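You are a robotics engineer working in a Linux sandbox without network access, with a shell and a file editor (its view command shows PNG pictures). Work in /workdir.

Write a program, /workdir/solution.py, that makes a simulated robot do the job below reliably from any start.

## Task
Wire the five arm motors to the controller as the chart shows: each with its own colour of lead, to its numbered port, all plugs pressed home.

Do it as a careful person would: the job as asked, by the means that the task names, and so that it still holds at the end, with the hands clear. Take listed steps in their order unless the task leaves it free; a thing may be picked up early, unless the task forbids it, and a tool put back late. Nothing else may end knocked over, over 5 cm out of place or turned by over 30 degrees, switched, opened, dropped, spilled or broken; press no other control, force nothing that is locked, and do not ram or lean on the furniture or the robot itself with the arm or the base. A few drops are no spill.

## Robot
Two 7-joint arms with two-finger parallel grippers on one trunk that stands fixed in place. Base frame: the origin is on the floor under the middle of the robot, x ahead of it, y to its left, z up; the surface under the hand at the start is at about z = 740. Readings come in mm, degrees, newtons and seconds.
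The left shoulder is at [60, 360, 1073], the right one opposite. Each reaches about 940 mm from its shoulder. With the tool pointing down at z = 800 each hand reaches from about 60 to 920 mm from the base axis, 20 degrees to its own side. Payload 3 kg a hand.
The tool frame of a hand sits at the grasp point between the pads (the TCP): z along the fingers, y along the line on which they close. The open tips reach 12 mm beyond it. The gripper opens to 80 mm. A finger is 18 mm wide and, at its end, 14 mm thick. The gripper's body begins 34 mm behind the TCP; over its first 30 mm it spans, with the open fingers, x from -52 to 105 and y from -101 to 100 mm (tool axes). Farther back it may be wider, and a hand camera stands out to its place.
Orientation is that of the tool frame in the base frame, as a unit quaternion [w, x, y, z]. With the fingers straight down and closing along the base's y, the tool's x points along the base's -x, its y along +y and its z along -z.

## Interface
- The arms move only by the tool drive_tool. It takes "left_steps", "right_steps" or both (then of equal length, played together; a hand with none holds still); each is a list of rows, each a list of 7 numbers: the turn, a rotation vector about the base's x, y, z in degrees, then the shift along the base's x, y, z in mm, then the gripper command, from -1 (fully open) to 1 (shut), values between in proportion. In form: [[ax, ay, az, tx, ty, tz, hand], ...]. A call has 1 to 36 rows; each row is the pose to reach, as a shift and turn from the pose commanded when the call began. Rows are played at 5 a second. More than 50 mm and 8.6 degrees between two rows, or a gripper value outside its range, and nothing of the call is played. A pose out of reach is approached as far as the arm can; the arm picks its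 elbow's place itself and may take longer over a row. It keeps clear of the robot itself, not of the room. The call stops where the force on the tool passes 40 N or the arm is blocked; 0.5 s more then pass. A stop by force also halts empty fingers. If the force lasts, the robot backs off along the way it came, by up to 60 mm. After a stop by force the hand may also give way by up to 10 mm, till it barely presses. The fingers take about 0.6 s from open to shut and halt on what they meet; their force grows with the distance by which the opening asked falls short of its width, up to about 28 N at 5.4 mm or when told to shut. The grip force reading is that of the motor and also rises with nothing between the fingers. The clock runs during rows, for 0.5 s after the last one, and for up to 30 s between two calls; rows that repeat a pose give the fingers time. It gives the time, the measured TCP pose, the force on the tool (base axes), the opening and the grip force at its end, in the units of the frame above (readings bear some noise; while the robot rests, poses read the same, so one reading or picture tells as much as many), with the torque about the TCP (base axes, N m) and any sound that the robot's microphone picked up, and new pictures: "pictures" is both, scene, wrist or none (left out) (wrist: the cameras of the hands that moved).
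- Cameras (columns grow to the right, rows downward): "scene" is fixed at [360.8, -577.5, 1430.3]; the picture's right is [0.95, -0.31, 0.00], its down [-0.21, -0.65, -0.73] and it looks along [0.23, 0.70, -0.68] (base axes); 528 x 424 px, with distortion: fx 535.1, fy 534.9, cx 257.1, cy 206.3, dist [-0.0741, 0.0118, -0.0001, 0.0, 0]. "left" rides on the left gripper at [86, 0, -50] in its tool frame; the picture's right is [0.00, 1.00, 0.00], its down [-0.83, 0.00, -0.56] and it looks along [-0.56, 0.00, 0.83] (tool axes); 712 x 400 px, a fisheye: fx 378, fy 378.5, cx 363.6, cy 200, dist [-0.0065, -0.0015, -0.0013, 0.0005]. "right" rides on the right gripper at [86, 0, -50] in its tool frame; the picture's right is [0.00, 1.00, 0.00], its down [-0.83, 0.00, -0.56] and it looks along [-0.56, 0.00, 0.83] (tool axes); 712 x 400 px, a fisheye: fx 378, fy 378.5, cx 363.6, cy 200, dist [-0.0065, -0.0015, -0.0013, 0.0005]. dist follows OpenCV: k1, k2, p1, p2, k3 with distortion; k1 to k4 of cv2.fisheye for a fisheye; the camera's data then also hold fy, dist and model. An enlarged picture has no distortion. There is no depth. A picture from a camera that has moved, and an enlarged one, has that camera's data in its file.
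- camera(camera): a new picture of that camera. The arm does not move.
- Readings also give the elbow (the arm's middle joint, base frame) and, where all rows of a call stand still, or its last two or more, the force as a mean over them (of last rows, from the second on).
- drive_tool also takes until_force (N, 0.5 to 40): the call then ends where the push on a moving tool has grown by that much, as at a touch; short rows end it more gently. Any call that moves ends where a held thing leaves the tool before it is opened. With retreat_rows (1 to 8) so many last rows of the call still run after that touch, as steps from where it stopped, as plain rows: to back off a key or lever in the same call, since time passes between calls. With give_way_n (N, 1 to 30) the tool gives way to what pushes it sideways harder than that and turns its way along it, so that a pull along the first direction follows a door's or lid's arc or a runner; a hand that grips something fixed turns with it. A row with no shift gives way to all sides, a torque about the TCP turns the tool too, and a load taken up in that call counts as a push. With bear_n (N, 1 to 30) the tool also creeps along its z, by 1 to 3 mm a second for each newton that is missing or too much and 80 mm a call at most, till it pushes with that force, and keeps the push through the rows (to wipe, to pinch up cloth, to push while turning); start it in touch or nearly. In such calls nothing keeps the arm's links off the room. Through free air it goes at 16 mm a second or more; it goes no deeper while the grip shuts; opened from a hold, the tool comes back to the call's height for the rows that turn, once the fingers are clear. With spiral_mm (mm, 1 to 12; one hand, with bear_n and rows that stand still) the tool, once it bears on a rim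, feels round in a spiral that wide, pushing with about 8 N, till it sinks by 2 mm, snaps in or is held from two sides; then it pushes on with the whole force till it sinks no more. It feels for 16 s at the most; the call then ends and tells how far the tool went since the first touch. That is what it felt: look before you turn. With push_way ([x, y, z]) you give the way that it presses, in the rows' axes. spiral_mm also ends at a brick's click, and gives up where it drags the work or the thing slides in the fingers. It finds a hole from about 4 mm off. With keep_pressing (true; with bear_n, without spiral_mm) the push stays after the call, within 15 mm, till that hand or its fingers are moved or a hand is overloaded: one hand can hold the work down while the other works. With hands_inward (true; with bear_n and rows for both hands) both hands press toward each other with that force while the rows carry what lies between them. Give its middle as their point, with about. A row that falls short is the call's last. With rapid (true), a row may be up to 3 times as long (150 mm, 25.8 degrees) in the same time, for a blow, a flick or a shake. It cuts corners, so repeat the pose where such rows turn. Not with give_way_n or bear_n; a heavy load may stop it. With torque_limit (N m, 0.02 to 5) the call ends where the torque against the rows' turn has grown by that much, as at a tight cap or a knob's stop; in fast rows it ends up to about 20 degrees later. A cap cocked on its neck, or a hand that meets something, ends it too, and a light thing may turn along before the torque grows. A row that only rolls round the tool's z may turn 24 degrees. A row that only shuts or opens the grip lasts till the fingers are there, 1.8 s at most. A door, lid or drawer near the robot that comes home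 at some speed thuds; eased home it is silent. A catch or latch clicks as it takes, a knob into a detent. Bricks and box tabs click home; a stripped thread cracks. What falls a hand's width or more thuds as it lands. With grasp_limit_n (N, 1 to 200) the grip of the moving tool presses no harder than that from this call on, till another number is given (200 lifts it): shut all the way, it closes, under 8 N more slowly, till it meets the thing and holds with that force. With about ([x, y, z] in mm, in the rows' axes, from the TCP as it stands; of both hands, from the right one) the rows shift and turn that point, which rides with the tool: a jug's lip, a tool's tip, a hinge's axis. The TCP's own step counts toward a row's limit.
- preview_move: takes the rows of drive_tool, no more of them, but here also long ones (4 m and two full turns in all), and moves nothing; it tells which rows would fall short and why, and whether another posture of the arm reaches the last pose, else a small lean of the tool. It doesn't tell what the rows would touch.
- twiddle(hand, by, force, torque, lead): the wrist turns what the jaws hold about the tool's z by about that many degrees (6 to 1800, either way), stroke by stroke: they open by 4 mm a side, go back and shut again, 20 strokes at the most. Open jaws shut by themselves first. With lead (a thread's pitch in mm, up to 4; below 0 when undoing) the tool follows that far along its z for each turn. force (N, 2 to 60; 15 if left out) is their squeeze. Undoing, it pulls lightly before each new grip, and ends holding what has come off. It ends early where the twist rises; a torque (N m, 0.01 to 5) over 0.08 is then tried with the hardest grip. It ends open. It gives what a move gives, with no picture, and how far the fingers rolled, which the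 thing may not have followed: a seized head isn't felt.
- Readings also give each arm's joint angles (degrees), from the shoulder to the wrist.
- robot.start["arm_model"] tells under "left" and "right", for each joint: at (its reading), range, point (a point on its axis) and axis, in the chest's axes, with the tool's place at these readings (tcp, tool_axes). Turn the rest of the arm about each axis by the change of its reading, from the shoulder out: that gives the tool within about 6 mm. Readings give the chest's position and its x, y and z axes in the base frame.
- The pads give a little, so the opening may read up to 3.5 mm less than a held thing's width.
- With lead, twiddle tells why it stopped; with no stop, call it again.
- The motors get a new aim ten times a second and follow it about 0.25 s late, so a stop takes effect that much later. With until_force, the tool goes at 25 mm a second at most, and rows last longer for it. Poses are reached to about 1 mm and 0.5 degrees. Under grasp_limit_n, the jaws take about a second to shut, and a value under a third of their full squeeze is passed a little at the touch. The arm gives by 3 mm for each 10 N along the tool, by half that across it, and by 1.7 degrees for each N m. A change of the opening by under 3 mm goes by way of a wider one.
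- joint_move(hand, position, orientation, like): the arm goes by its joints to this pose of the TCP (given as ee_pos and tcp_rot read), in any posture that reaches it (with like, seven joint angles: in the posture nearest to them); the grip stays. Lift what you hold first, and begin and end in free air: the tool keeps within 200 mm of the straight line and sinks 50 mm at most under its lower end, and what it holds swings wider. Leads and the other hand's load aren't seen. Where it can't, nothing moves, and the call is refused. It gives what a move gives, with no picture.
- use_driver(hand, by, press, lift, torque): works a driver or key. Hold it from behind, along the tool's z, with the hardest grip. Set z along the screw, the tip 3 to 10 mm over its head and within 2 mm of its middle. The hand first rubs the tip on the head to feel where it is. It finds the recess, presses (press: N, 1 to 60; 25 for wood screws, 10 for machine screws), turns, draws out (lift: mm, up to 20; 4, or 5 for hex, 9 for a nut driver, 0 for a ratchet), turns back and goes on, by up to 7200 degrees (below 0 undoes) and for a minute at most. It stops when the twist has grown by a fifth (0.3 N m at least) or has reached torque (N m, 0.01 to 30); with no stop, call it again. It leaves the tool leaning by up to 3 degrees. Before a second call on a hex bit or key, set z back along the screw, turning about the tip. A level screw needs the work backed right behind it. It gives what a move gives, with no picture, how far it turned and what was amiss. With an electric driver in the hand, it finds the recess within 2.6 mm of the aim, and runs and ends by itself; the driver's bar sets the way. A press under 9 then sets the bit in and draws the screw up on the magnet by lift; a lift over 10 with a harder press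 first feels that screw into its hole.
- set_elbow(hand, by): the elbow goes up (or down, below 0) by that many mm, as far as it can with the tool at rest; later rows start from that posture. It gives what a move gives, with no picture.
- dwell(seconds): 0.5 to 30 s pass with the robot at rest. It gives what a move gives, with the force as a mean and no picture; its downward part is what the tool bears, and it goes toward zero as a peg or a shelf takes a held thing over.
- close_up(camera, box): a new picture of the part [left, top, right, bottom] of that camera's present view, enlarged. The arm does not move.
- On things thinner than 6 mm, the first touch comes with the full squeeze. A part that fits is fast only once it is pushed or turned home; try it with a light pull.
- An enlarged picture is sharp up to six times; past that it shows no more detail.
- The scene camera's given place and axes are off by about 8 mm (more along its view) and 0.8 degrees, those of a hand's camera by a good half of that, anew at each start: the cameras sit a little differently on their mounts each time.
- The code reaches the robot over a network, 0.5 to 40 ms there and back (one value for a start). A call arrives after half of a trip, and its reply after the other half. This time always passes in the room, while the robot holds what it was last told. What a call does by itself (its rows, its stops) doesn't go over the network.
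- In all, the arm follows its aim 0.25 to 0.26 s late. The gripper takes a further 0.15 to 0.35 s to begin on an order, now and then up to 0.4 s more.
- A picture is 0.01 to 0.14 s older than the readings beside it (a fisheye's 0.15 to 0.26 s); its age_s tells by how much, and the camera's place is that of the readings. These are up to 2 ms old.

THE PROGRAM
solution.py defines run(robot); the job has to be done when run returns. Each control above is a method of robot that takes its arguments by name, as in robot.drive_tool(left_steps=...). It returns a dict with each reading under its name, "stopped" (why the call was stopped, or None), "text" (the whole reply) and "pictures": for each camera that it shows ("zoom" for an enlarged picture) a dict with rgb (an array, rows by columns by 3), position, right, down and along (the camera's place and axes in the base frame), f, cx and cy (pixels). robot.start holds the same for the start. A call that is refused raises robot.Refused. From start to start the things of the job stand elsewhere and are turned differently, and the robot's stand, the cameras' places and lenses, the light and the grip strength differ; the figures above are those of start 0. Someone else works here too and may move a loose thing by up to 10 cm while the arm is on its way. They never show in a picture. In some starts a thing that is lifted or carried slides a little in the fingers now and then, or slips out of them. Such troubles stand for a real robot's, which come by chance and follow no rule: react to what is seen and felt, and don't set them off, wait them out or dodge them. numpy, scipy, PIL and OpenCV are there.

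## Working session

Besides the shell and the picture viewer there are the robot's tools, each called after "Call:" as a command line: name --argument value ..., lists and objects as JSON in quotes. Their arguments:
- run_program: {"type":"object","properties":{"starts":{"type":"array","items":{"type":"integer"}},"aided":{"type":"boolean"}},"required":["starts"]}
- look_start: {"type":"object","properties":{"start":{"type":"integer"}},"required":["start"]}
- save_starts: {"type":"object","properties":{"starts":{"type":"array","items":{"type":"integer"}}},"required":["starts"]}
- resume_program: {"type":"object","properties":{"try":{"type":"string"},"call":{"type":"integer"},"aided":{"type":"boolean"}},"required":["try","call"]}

Start 0 reads:
time_s: 0.0
left_ee_pos: [575.8, 342.0, 1052.9]
left_tcp_rot: [0.0, 0.0, 1.0, 0.0]
left_ft_force: [-0.1, 0.2, 0.4]
left_moment: [0.0, 0.03, 0.01]
left_gripper_width: 80.3
left_grasp_force: 0.0
left_joint angles: [0.1, -4.2, 1.9, 126.3, 0.2, 57.9, 1.9]
left_elbow: [119.2, 359.1, 1395.3]
right_ee_pos: [545.9, -158.9, 1101.1]
right_tcp_rot: [0.0, 0.0, 1.0, 0.0]
right_ft_force: [-0.8, -0.9, 0.1]
right_moment: [0.02, -0.03, -0.03]
right_gripper_width: 80.0
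right_grasp_force: 0.1
right_joint angles: [17.2, -5.0, 5.2, 119.9, 0.5, 65.1, 22.1]
right_elbow: [110.3, -337.3, 1393.5]
chest position: [0.0, -0.1, 1073.0]
chest axes: [[1.0, 0.0004, 0.0], [-0.0004, 1.0, 0.0], [0.0, 0.0, 1.0]]
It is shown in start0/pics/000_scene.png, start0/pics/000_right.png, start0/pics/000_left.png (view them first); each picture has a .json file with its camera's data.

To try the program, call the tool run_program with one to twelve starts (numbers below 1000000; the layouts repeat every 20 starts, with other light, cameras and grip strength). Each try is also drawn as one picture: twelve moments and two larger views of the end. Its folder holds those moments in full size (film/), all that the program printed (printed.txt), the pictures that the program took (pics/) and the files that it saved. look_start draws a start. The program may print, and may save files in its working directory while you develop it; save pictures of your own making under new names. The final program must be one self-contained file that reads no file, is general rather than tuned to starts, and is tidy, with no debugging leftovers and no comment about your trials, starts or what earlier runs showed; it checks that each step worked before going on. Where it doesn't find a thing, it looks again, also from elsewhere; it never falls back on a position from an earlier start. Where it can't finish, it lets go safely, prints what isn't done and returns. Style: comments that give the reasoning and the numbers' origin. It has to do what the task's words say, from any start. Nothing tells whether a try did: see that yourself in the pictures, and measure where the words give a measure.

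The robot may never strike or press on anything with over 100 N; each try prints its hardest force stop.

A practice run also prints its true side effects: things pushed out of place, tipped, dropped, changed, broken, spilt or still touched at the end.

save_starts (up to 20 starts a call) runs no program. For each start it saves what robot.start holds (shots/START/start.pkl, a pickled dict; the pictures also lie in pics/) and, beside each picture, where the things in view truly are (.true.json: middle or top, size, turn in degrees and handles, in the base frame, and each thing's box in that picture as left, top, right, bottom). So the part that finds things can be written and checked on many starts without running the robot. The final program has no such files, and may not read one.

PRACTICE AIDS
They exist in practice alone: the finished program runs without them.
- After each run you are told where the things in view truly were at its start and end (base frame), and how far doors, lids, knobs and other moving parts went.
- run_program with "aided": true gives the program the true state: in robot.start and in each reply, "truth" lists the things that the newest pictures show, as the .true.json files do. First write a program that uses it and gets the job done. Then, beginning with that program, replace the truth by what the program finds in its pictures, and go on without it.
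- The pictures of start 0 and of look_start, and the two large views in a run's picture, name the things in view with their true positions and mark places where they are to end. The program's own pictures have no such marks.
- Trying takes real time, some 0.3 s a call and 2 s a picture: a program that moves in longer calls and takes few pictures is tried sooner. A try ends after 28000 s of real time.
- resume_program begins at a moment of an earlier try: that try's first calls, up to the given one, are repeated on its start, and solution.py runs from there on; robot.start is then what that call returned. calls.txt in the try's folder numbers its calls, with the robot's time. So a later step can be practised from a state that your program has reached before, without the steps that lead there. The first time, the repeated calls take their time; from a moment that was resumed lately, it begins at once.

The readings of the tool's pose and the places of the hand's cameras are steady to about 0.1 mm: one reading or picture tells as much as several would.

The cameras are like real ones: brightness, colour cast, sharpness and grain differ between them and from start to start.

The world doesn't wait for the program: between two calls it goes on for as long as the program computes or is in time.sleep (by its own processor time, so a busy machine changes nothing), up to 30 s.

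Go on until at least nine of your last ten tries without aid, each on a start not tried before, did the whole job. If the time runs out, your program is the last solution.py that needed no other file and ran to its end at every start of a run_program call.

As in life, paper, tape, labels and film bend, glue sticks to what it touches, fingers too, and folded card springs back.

```bash
cd /workdir; ls -la . start0 start0/pics; cat start0/pics/*.json; nproc; free -g; python3 -V
```

```text
.:
total 16
drwxr-xr-x  4 agent agent 4096 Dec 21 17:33 .
drwxr-xr-x 22 root  root  4096 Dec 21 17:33 ..
drwxr-xr-x  2 agent agent 4096 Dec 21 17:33 pics
drwxr-xr-x  3 agent agent 4096 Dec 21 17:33 start0

start0:
total 12
drwxr-xr-x 3 agent agent 4096 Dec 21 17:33 .
drwxr-xr-x 4 agent agent 4096 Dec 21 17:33 ..
drwxr-xr-x 2 agent agent 4096 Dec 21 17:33 pics

start0/pics:
total 1052
drwxr-xr-x 2 agent agent   4096 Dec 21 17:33 .
drwxr-xr-x 3 agent agent   4096 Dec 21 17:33 ..
-rw-r--r-- 1 agent agent    269 Jan  1  1970 000_left.json
-rw-r--r-- 1 agent agent 353035 Jan  1  1970 000_left.png
-rw-r--r-- 1 agent agent    269 Jan  1  1970 000_right.json
-rw-r--r-- 1 agent agent 372356 Jan  1  1970 000_right.png
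-rw-r--r-- 1 agent agent    272 Jan  1  1970 000_scene.json
-rw-r--r-- 1 agent agent 326219 Jan  1  1970 000_scene.png
{"position": [489.5, 341.4, 1103.1], "right": [-0.0013, 1.0, 0.0001], "down": [0.827, 0.0011, 0.5622], "along": [0.5622, 0.0008, -0.827], "f": 378.0, "cx": 363.6, "cy": 200.0, "fy": 378.5, "dist": [-0.0065, -0.0015, -0.0013, 0.0005], "model": "fisheye", "age_s": 0.216}{"position": [459.3, -159.6, 1150.4], "right": [-0.0014, 1.0, 0.0004], "down": [0.827, 0.001, 0.5621], "along": [0.5621, 0.0011, -0.827], "f": 378.0, "cx": 363.6, "cy": 200.0, "fy": 378.5, "dist": [-0.0065, -0.0015, -0.0013, 0.0005], "model": "fisheye", "age_s": 0.162}{"position": [360.8, -577.5, 1430.3], "right": [0.9492, -0.3148, 0.0], "down": [-0.2143, -0.6462, -0.7324], "along": [0.2306, 0.6952, -0.6808], "f": 535.1, "cx": 257.1, "cy": 206.3, "fy": 534.9, "dist": [-0.0741, 0.0118, -0.0001, 0.0, 0], "model": "radial", "age_s": 0.03}2
               total        used        free      shared  buff/cache   available
Mem:               3           0           3           0           0           3
Swap:              0           0           0
Python 3.13.15
```

View /workdir/start0/pics/000_scene.png

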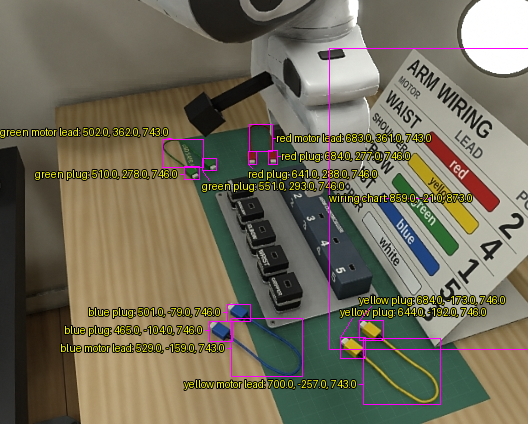

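View /workdir/start0/pics/000_right.png

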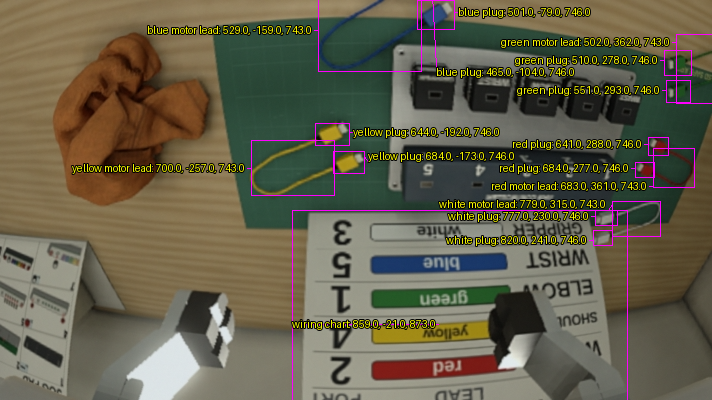

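View /workdir/start0/pics/000_left.png

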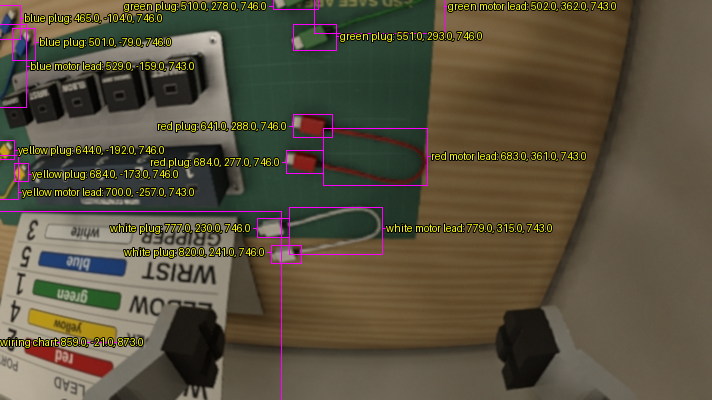

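Call:
save_starts --starts '[0,1,2,3,4,5,6,7,8,9,10,11,12,13,14,15,16,17,18,19]'

```text
shots/0: start.pkl, pics/000_scene.true.json, pics/000_right.true.json, pics/000_left.true.json
shots/1: start.pkl, pics/000_scene.true.json, pics/000_right.true.json, pics/000_left.true.json
shots/2: start.pkl, pics/000_scene.true.json, pics/000_right.true.json, pics/000_left.true.json
shots/3: start.pkl, pics/000_scene.true.json, pics/000_right.true.json, pics/000_left.true.json
shots/4: start.pkl, pics/000_scene.true.json, pics/000_right.true.json, pics/000_left.true.json
shots/5: start.pkl, pics/000_scene.true.json, pics/000_right.true.json, pics/000_left.true.json
shots/6: start.pkl, pics/000_scene.true.json, pics/000_right.true.json, pics/000_left.true.json
shots/7: start.pkl, pics/000_scene.true.json, pics/000_right.true.json, pics/000_left.true.json
shots/8: start.pkl, pics/000_scene.true.json, pics/000_right.true.json, pics/000_left.true.json
shots/9: start.pkl, pics/000_scene.true.json, pics/000_right.true.json, pics/000_left.true.json
shots/10: start.pkl, pics/000_scene.true.json, pics/000_right.true.json, pics/000_left.true.json
shots/11: start.pkl, pics/000_scene.true.json, pics/000_right.true.json, pics/000_left.true.json
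shots/12: start.pkl, pics/000_scene.true.json, pics/000_right.true.json, pics/000_left.true.json
shots/13: start.pkl, pics/000_scene.true.json, pics/000_right.true.json, pics/000_left.true.json
shots/14: start.pkl, pics/000_scene.true.json, pics/000_right.true.json, pics/000_left.true.json
shots/15: start.pkl, pics/000_scene.true.json, pics/000_right.true.json, pics/000_left.true.json
shots/16: start.pkl, pics/000_scene.true.json, pics/000_right.true.json, pics/000_left.true.json
shots/17: start.pkl, pics/000_scene.true.json, pics/000_right.true.json, pics/000_left.true.json
shots/18: start.pkl, pics/000_scene.true.json, pics/000_right.true.json, pics/000_left.true.json
shots/19: start.pkl, pics/000_scene.true.json, pics/000_right.true.json, pics/000_left.true.json
```

```bash
cd /workdir; ls -R shots | head -40; cat shots/0/pics/*scene*.true.json; pip list 2>/dev/null
```

```text
shots:
0
1
10
11
12
13
14
15
16
17
18
19
2
3
4
5
6
7
8
9

shots/0:
pics
start.pkl

shots/0/pics:
000_left.json
000_left.png
000_left.true.json
000_right.json
000_right.png
000_right.true.json
000_scene.json
000_scene.png
000_scene.true.json

shots/1:
pics
start.pkl
{"time_s": 0.0, "things": [{"name": "red motor lead", "centre": [683.0, 361.0, 743.0], "corners": [[646.0, 309.0, 746.0], [689.0, 298.0, 746.0], [710.0, 397.0, 742.0], [680.0, 408.0, 742.0]], "top_z": 746.0, "box": [249, 124, 272, 151]}, {"name": "red plug", "centre": [641.0, 288.0, 746.0], "size": [17.0, 12.0, 32.0], "yaw": -14.0, "tilt": 90, "foot_top_z": [740.0, 752.0], "box": [248, 151, 256, 164]}, {"name": "red plug", "centre": [684.0, 277.0, 746.0], "size": [17.0, 12.0, 32.0], "yaw": -15.0, "tilt": 90, "foot_top_z": [740.0, 752.0], "box": [268, 150, 277, 164]}, {"name": "yellow motor lead", "centre": [700.0, -257.0, 743.0], "corners":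 [[654.0, -212.0, 746.0], [705.0, -304.0, 742.0], [733.0, -291.0, 742.0], [693.0, -193.0, 746.0]], "top_z": 746.0, "box": [363, 338, 440, 404]}, {"name": "yellow plug", "centre": [644.0, -192.0, 746.0], "size": [17.0, 12.0, 32.0], "yaw": 26.0, "tilt": 90, "foot_top_z": [740.0, 752.0], "box": [340, 337, 365, 358]}, {"name": "yellow plug", "centre": [684.0, -173.0, 746.0], "size": [17.0, 12.0, 32.0], "yaw": 26.0, "tilt": 90, "foot_top_z": [740.0, 752.0], "box": [359, 320, 383, 340]}, {"name": "green motor lead", "centre": [502.0, 362.0, 743.0], "corners": [[472.0, 395.0, 742.0], [503.0, 298.0, 746.0], [544.0, 314.0, 746.0], [505.0, 408.0, 742.0]], "top_z": 746.0, "box": [162, 139, 203, 167]}, {"name": "green plug", "centre": [510.0, 278.0, 746.0], "size": [17.0, 12.0, 32.0], "yaw": 21.0, "tilt": 90, "foot_top_z": [740.0, 752.0], "box": [184, 166, 199, 179]}, {"name": "green plug", "centre": [551.0, 293.0, 746.0], "size": [17.0, 12.0, 32.0], "yaw": 20.0, "tilt": 90, "foot_top_z": [740.0, 752.0], "box": [202, 158, 216, 170]}, {"name": "blue motor lead", "centre": [529.0, -159.0, 743.0], "corners": [[477.0, -122.0, 746.0], [543.0, -205.0, 742.0], [566.0, -186.0, 742.0], [513.0, -97.0, 746.0]], "top_z": 746.0, "box": [231, 318, 302, 376]}, {"name": "blue plug", "centre": [465.0, -104.0, 746.0], "size": [17.0, 12.0, 32.0], "yaw": 35.0, "tilt": 90, "foot_top_z": [740.0, 752.0], "box": [209, 321, 232, 341]}, {"name": "blue plug", "centre": [501.0, -79.0, 746.0], "size": [17.0, 12.0, 32.0], "yaw": 35.0, "tilt": 90, "foot_top_z": [740.0, 752.0], "box": [227, 304, 250, 321]}, {"name": "white motor lead", "centre": [779.0, 315.0, 743.0], "corners": [[752.0, 351.0, 742.0], [772.0, 251.0, 746.0], [814.0, 262.0, 746.0], [786.0, 360.0, 742.0]], "top_z": 746.0}, {"name": "white plug", "centre":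 [777.0, 230.0, 746.0], "size": [17.0, 12.0, 32.0], "yaw": 14.0, "tilt": 90, "foot_top_z": [740.0, 752.0]}, {"name": "white plug", "centre": [820.0, 241.0, 746.0], "size": [17.0, 12.0, 32.0], "yaw": 14.0, "tilt": 90, "foot_top_z": [740.0, 752.0]}, {"name": "wiring chart", "centre": [859.0, -21.0, 873.0], "size": [420.0, 193.0, 265.0], "yaw": -90.0, "tilt": 0, "foot_top_z": [740.0, 1005.0], "box": [329, 48, 531, 349]}]}
```

View /workdir/m_scene0.png

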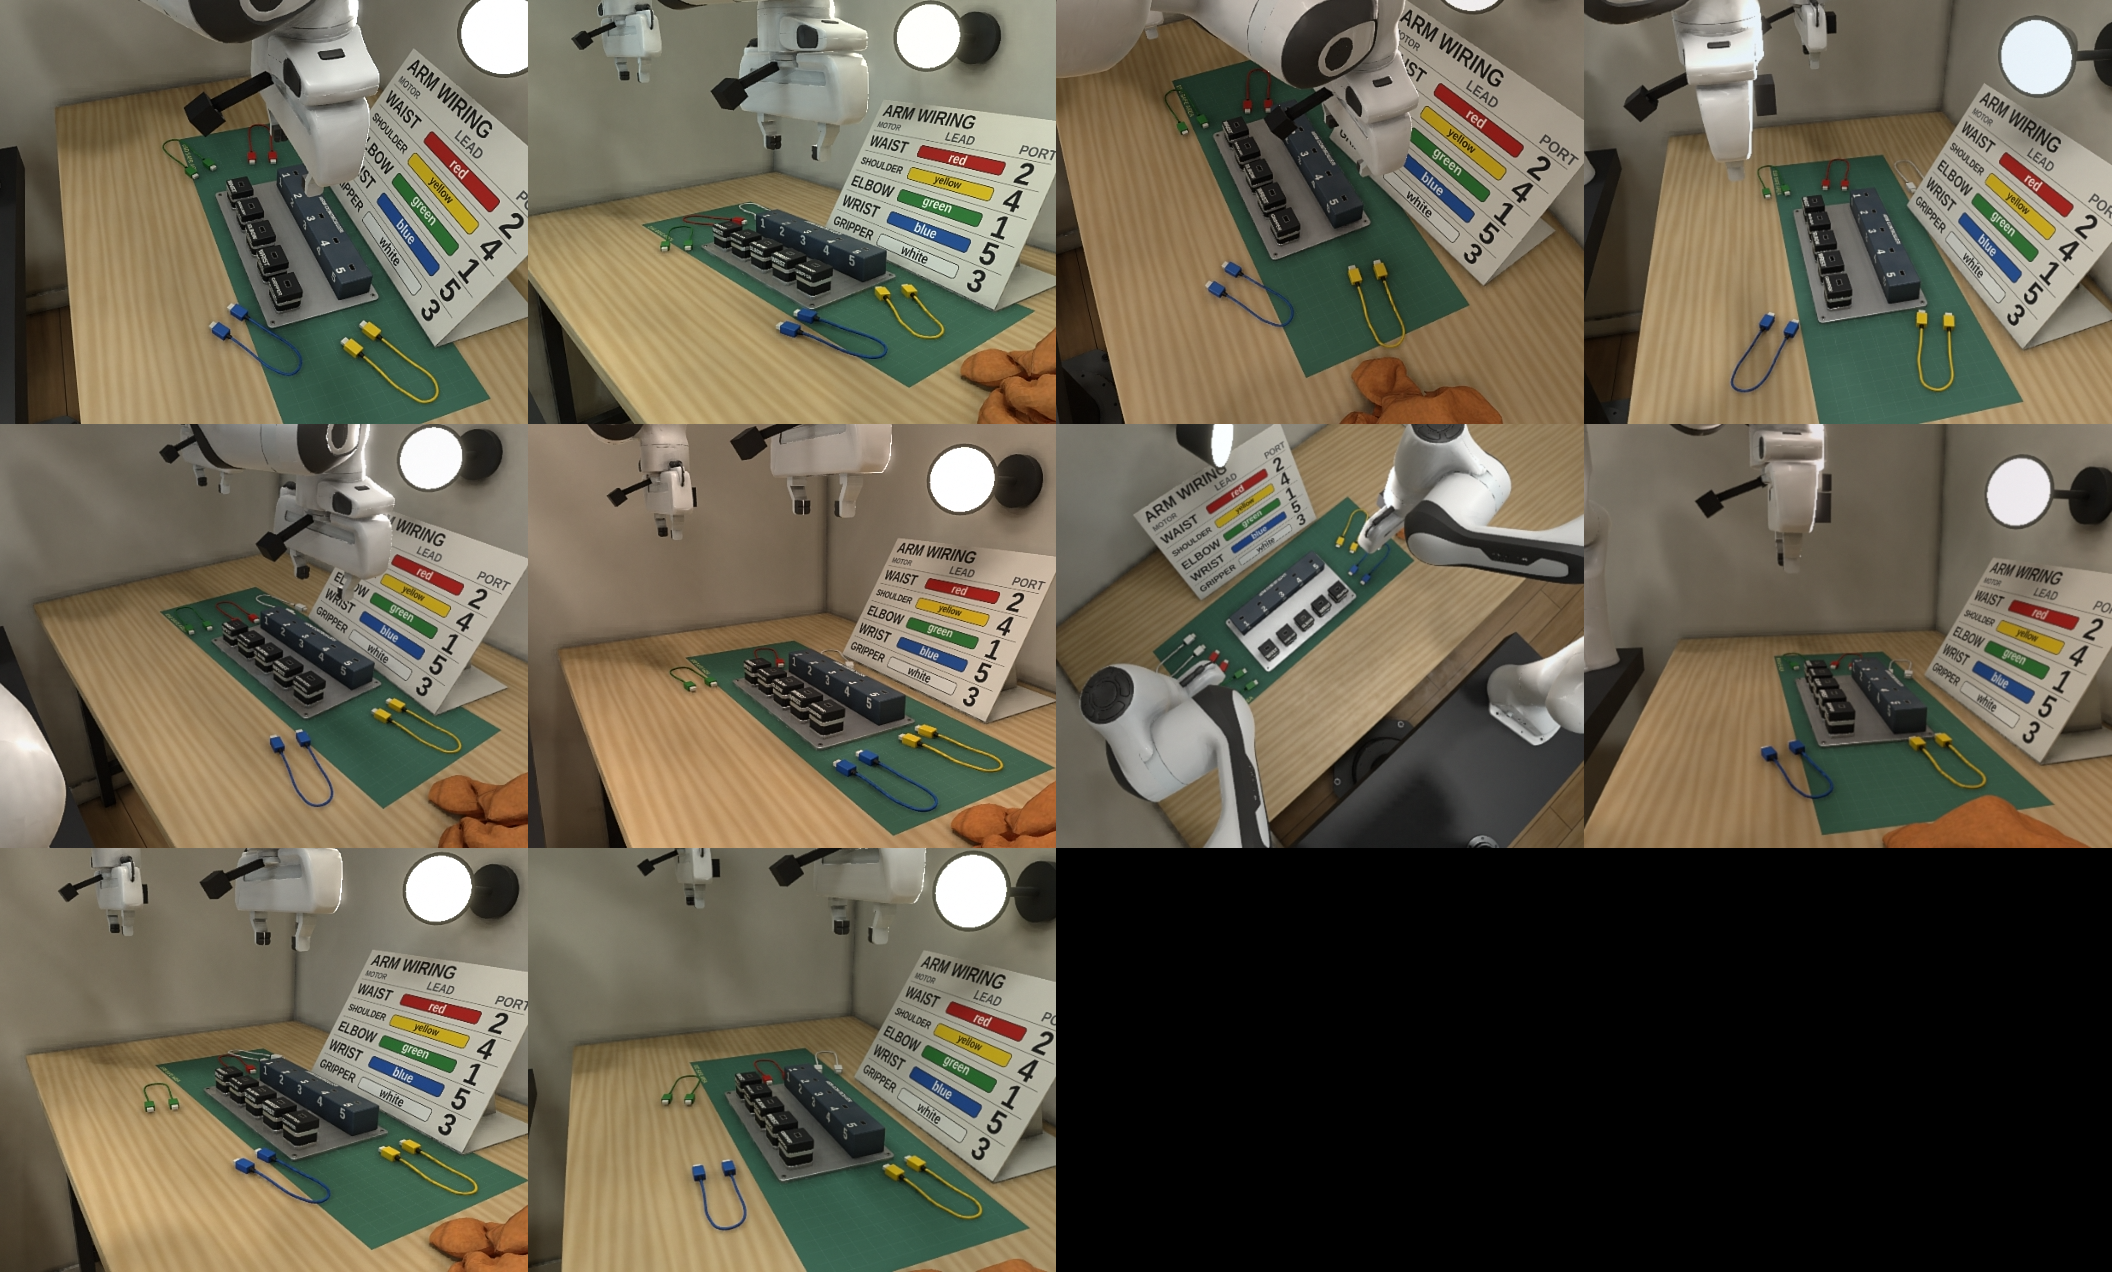

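View /workdir/m_right0.png

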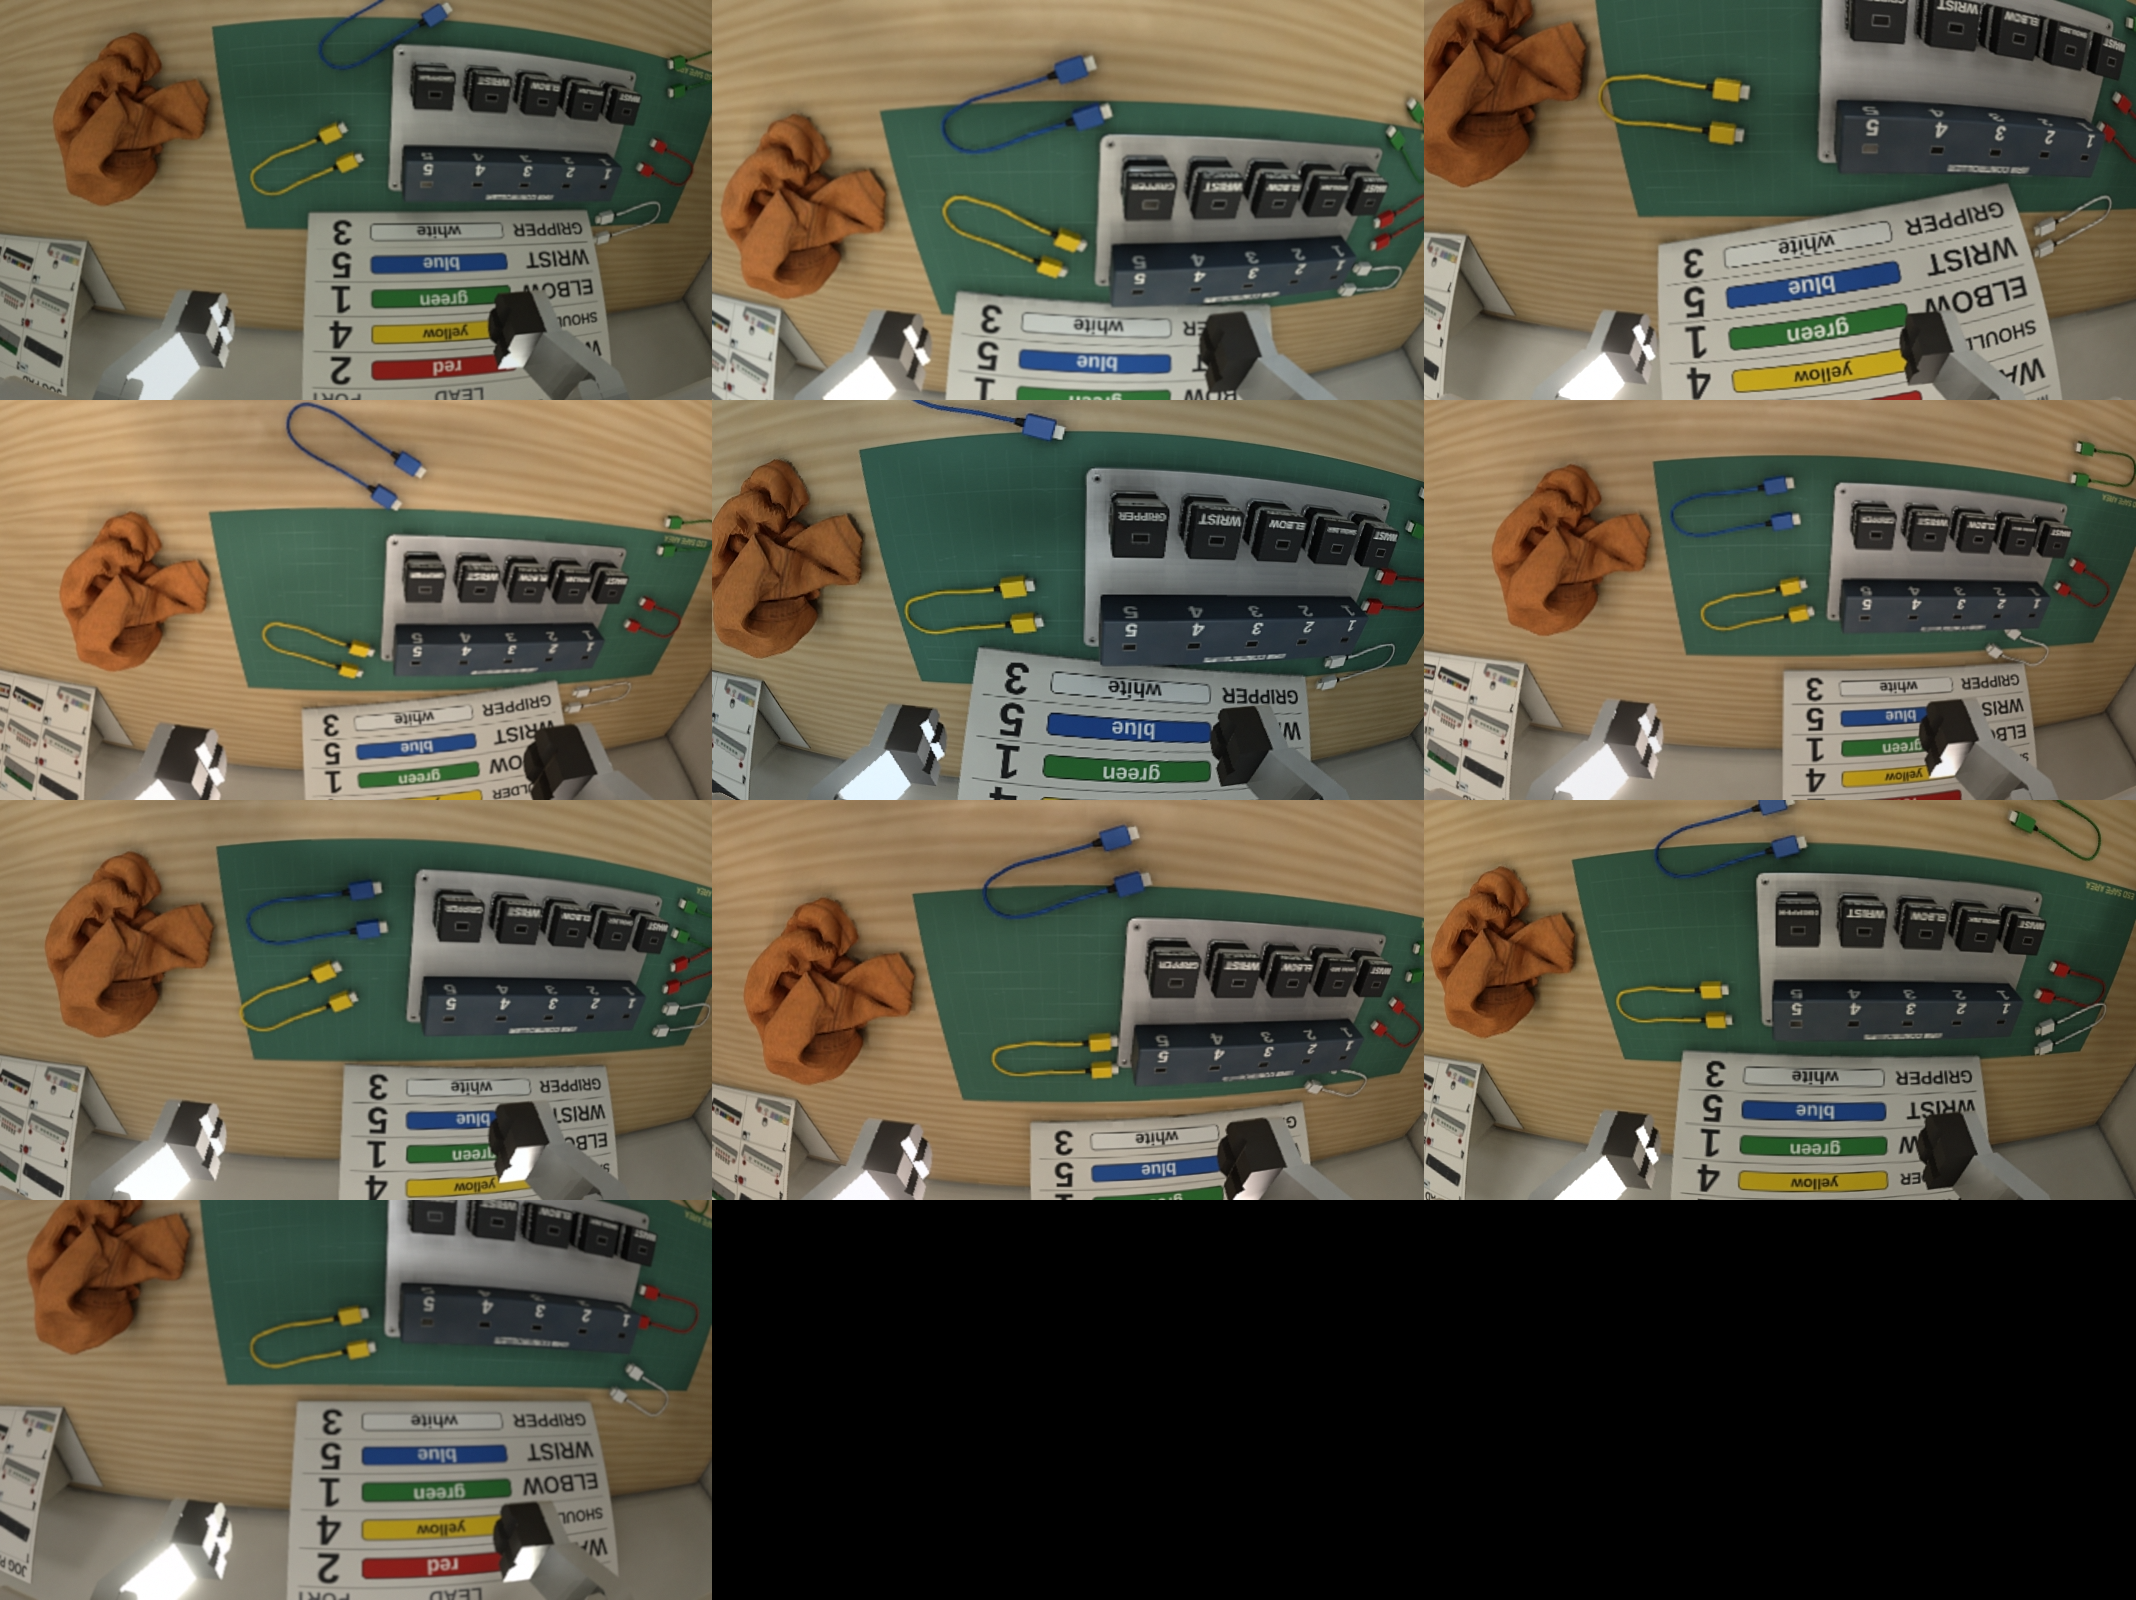

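View /workdir/m_scene1.png

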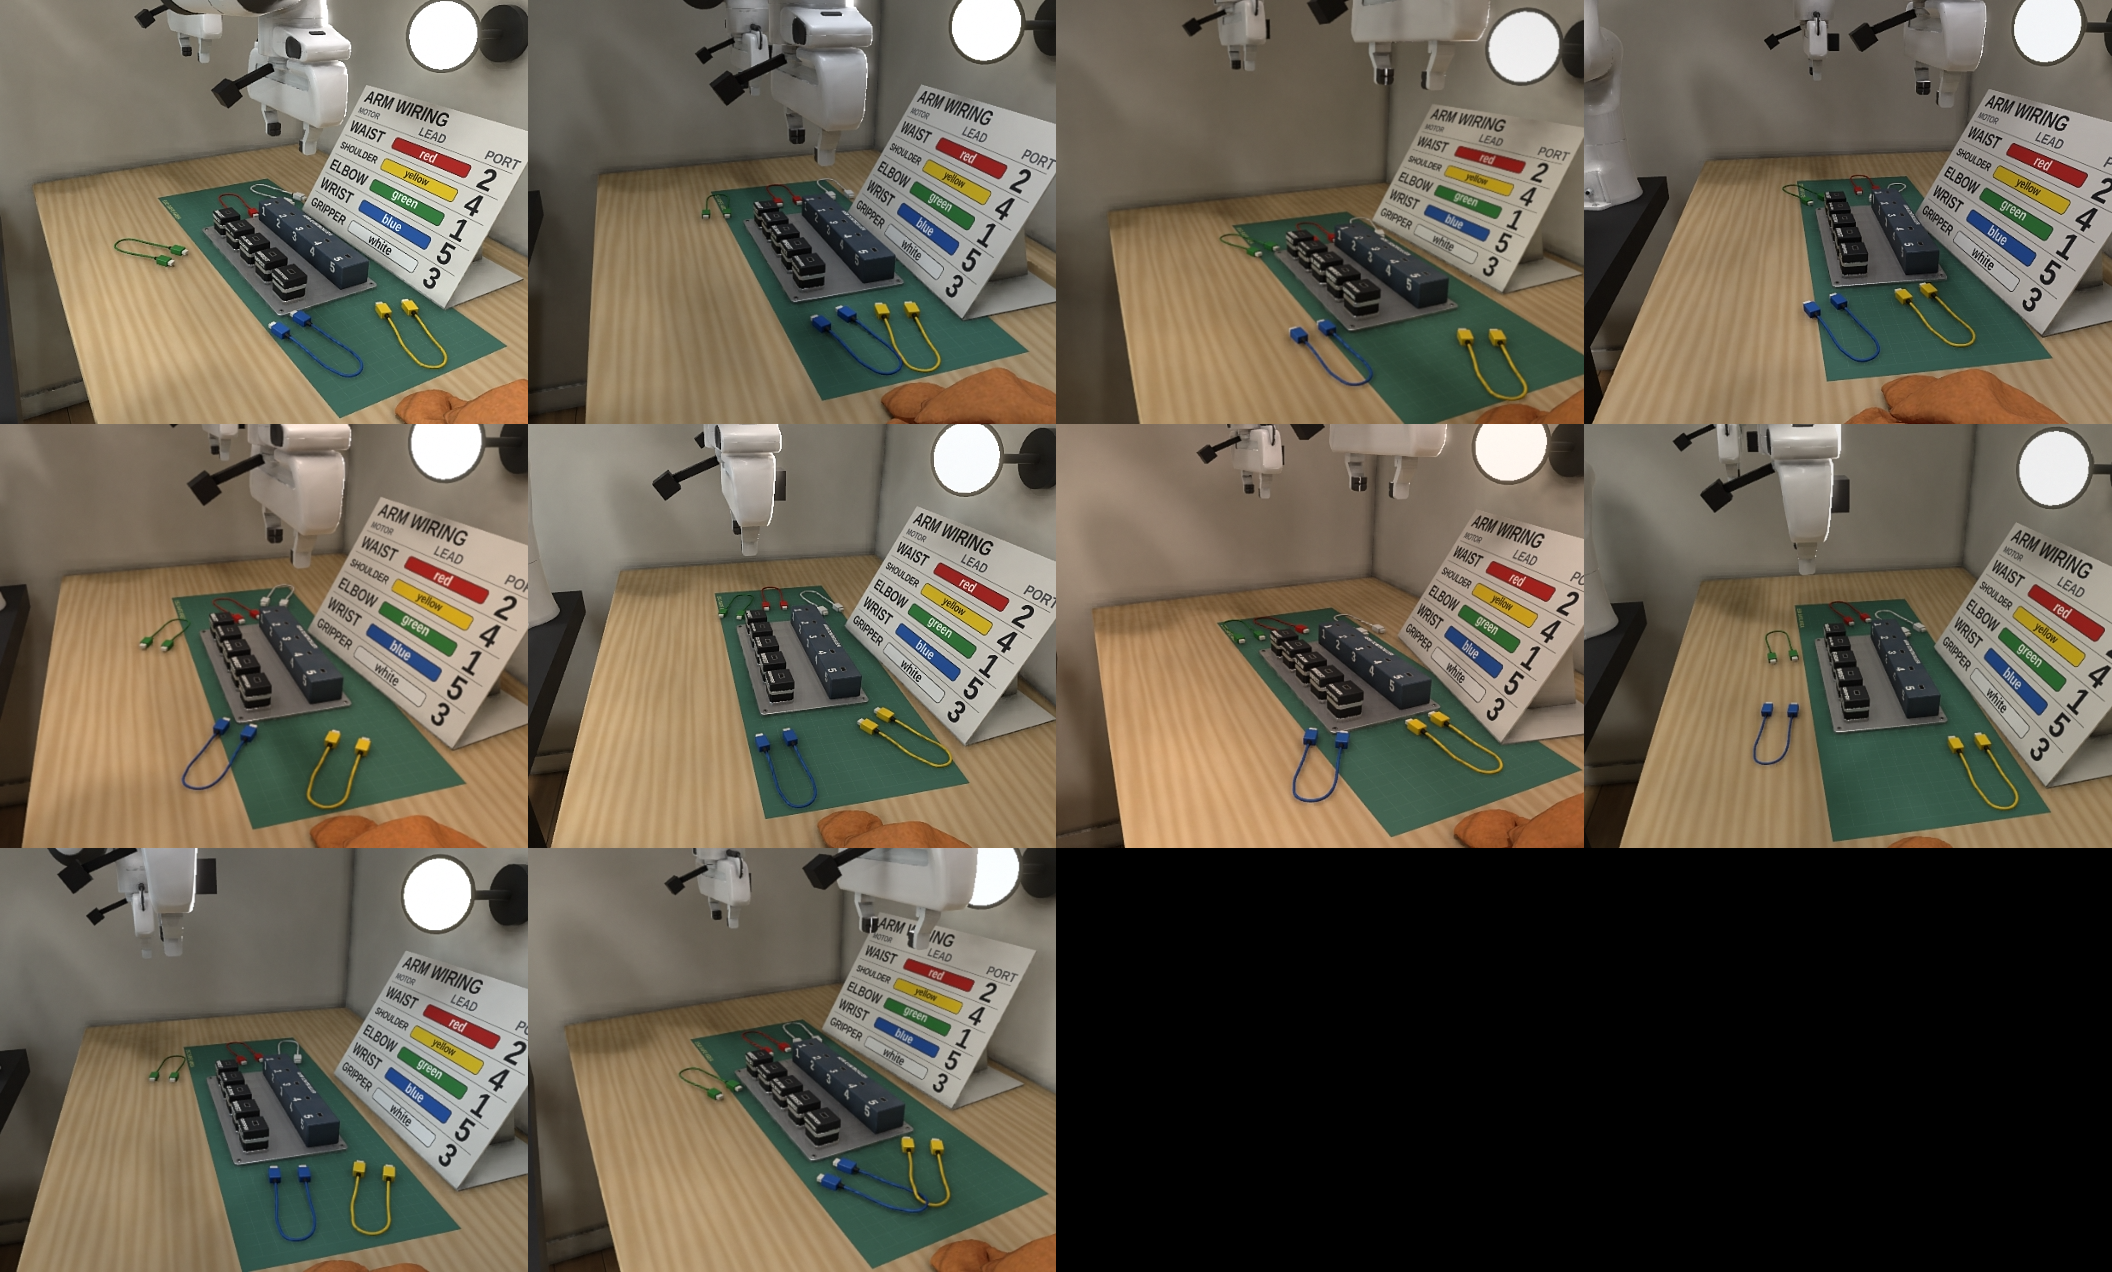

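View /workdir/m_left1.png

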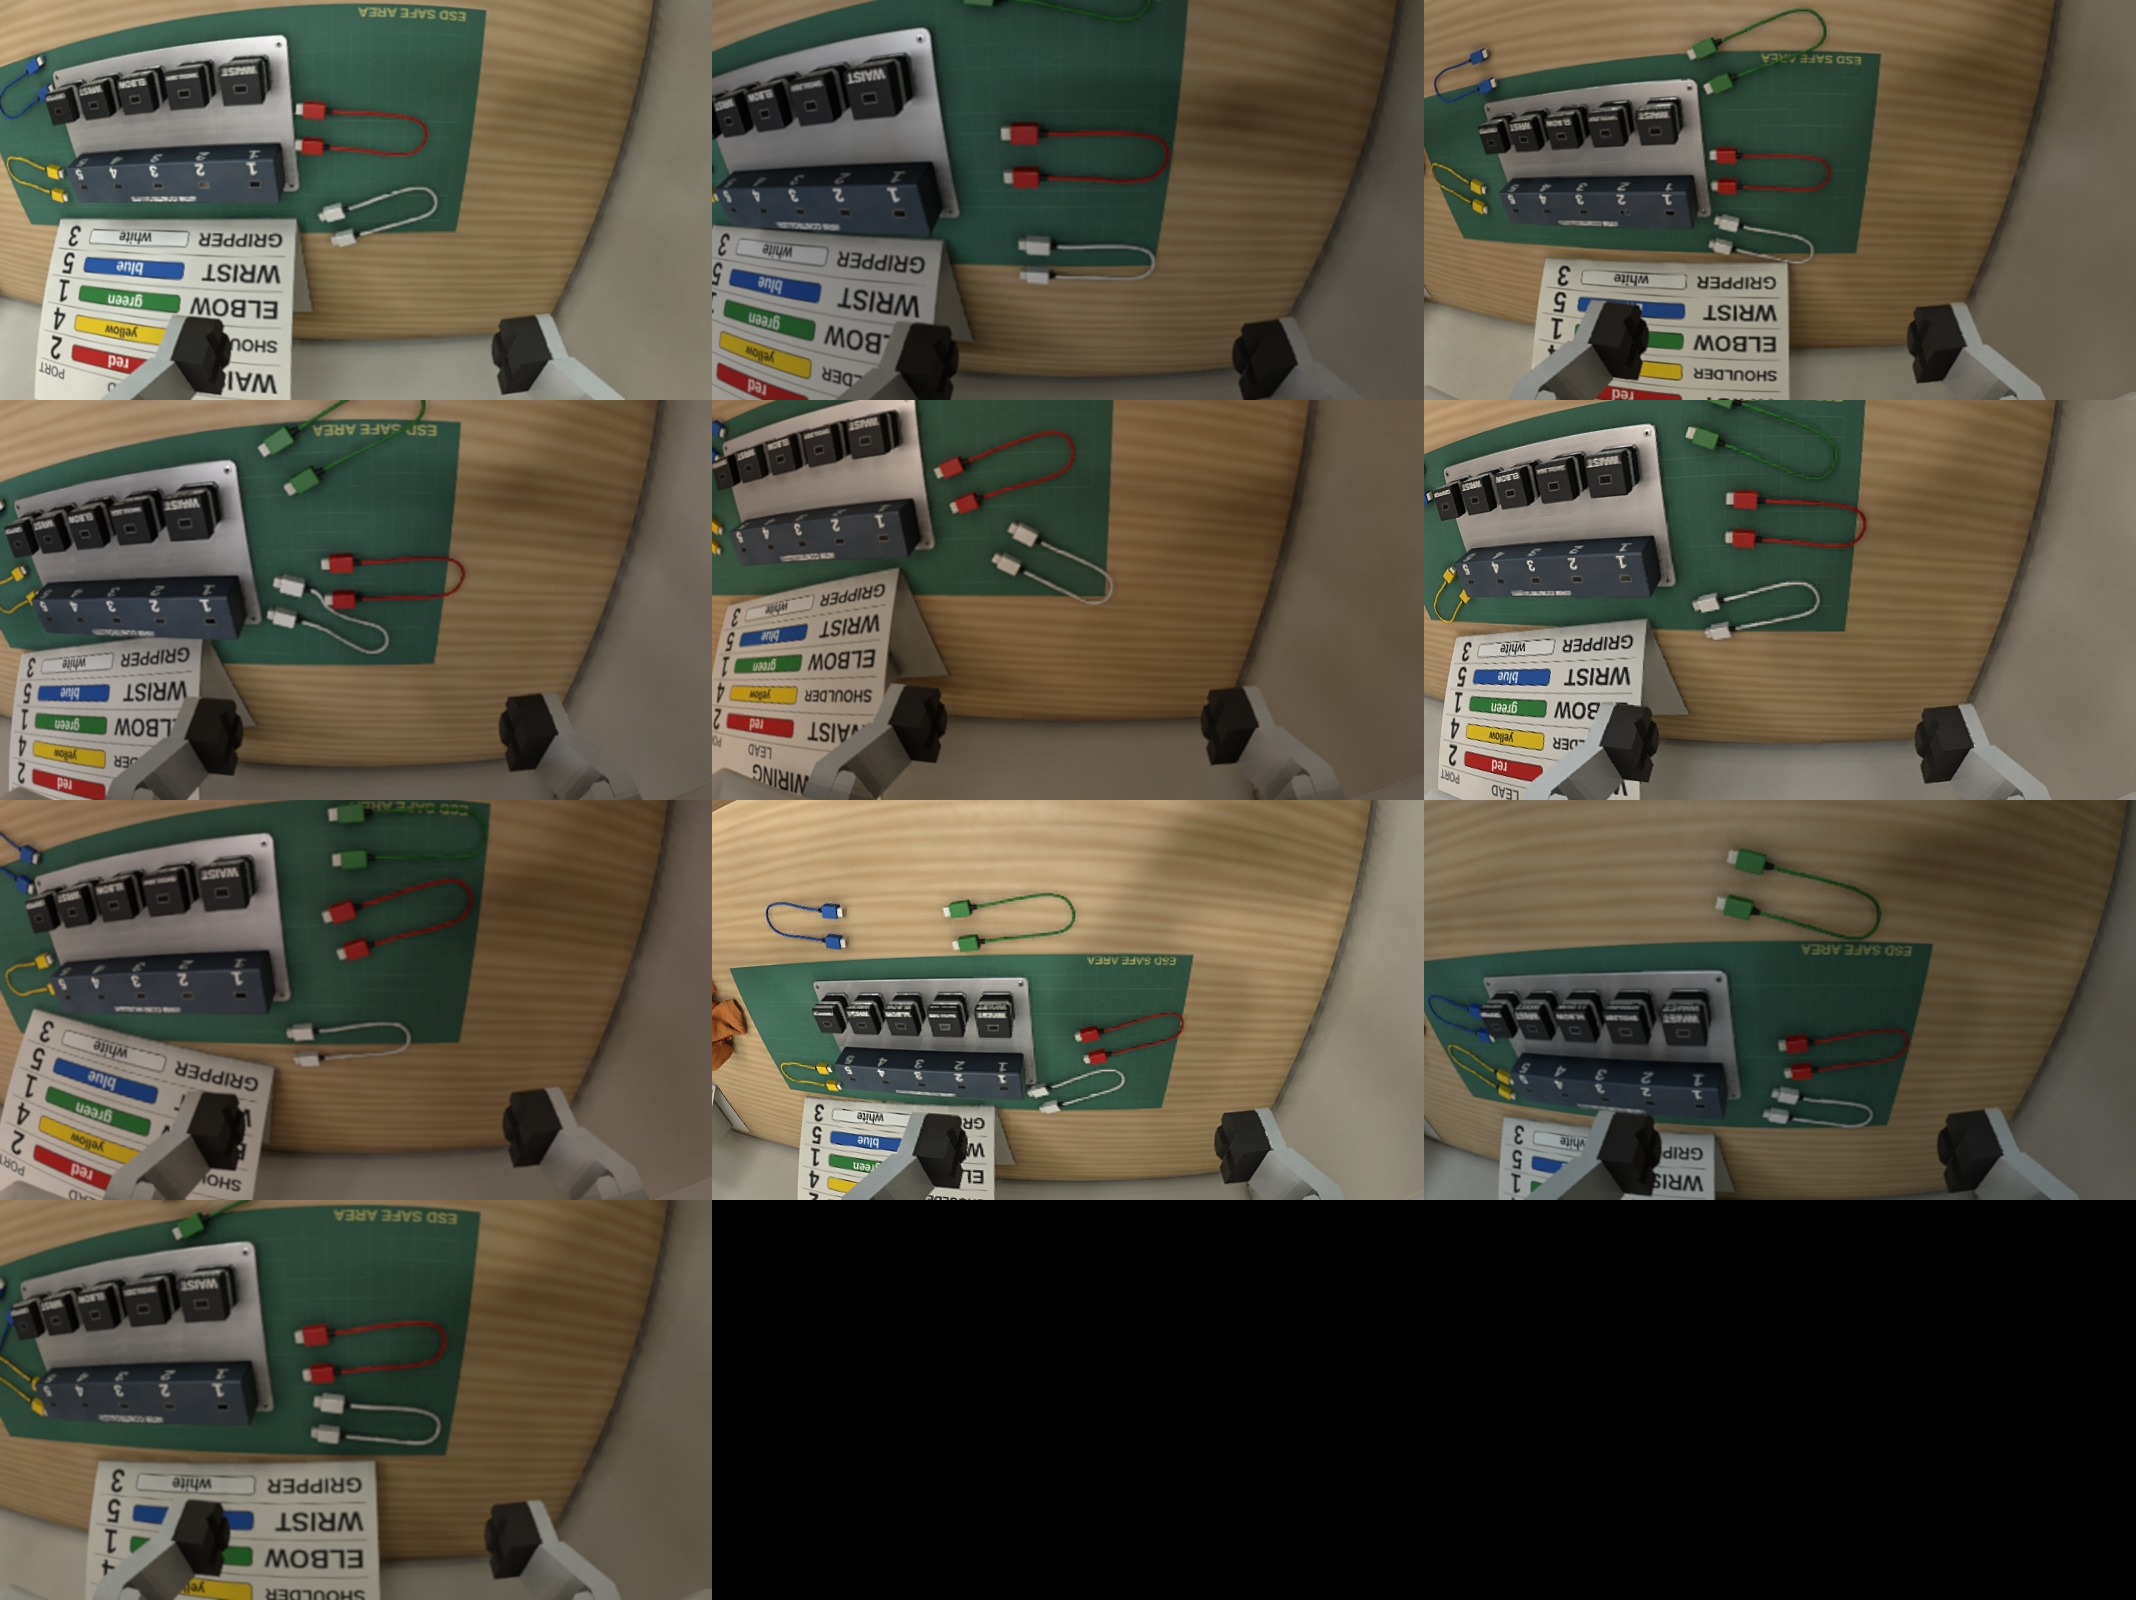

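```bash
cd /workdir; python3 -c "
import json,pickle
for i in range(20):
    s=pickle.load(open(f'shots/{i}/start.pkl','rb'))
    T={}
    for c in ['scene','left','right']:
        for t in json.load(open(f'shots/{i}/pics/000_{c}.true.json'))['things']:
            T[(t['name'],tuple(t['centre']))]=t
    print(i,s['left_ee_pos'],s['right_ee_pos'],s['chest position'],s['left_tcp_rot'],s['pictures']['left']['f'],s['pictures']['right']['f'])
    print('   ',' '.join('%s(%d,%d,%d|%d)'%(k[0].replace(' plug','')[:6],*k[1],t['yaw']) for k,t in sorted(T.items()) if 'lead' not in k[0]))
"
```

```text
0 [575.8, 342.0, 1052.9] [545.9, -158.9, 1101.1] [0.0, -0.1, 1073.0] [0.0, 0.0, 1.0, 0.0] 378.0 378.0
    blue(465,-104,746|35) blue(501,-79,746|35) green(510,278,746|21) green(551,293,746|20) red(641,288,746|-14) red(684,277,746|-15) white(777,230,746|14) white(820,241,746|14) wiring(859,-21,873|-90) yellow(644,-192,746|26) yellow(684,-173,746|26)
1 [496.5, 309.6, 1062.5] [487.1, -200.9, 996.5] [0.0, 0.0, 1073.1] [0.0, 0.0, 1.0, 0.0] 378.0 378.0
    blue(478,-196,746|19) blue(519,-182,746|19) green(483,189,746|-31) green(521,167,746|-31) red(640,211,746|24) red(680,229,746|24) white(729,219,746|-9) white(772,212,746|-9) wiring(860,-145,873|-96) yellow(658,-202,746|-28) yellow(697,-222,746|-28)
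2 [469.3, 246.3, 1012.0] [643.8, -158.0, 1017.3] [-0.2, -0.0, 1072.9] [0.0, 0.0, 1.0, 0.0] 378.0 378.0
    blue(433,-136,746|34) blue(470,-111,746|34) green(488,242,746|5) green(532,246,746|5) red(632,251,746|-21) red(673,235,746|-21) white(819,188,746|24) white(860,206,746|24) wiring(888,-86,873|-78) yellow(651,-205,746|-10) yellow(695,-212,746|-10)
3 [657.6, 232.9, 1038.4] [492.4, -249.5, 1090.3] [0.0, -0.1, 1073.0] [0.0, 0.0, 1.0, 0.0] 378.0 378.0
    blue(507,-203,746|-32) blue(545,-227,746|-32) green(540,178,746|6) green(583,183,746|6) red(676,186,746|-16) red(718,174,746|-16) white(865,133,746|3) white(909,135,746|2) yellow(756,-251,746|-20) yellow(797,-266,746|-20)
4 [600.5, 231.3, 1063.2] [547.4, -181.4, 997.6] [-0.1, -0.1, 1073.1] [0.0, 0.0, 1.0, 0.0] 378.0 378.0
    blue(462,-196,746|-17) blue(504,-208,746|-17) green(522,221,746|-8) green(565,214,746|-8) red(632,189,746|-4) red(676,186,746|-4) white(765,165,746|9) white(809,172,746|9) wiring(857,-96,873|-98) yellow(652,-238,746|8) yellow(696,-232,746|8)
5 [450.6, 275.4, 1039.3] [506.0, -177.2, 1093.5] [-0.1, 0.1, 1073.1] [0.0, 0.0, 1.0, 0.0] 378.0 378.0Traceback (most recent call last):
  File "<string>", line 10, in <module>
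    print('   ',' '.join('%s(%d,%d,%d|%d)'%(k[0].replace(' plug','')[:6],*k[1],t['yaw']) for k,t in sorted(T.items()) if 'lead' not in k[0]))
                ~~~~~~~~^^^^^^^^^^^^^^^^^^^^^^^^^^^^^^^^^^^^^^^^^^^^^^^^^^^^^^^^^^^^^^^^^^^^^^^^^^^^^^^^^^^^^^^^^^^^^^^^^^^^^^^^^^^^^^^^^^^^
  File "<string>", line 10, in <genexpr>
    print('   ',' '.join('%s(%d,%d,%d|%d)'%(k[0].replace(' plug','')[:6],*k[1],t['yaw']) for k,t in sorted(T.items()) if 'lead' not in k[0]))
                                                                               ~^^^^^^^
KeyError: 'yaw'
```

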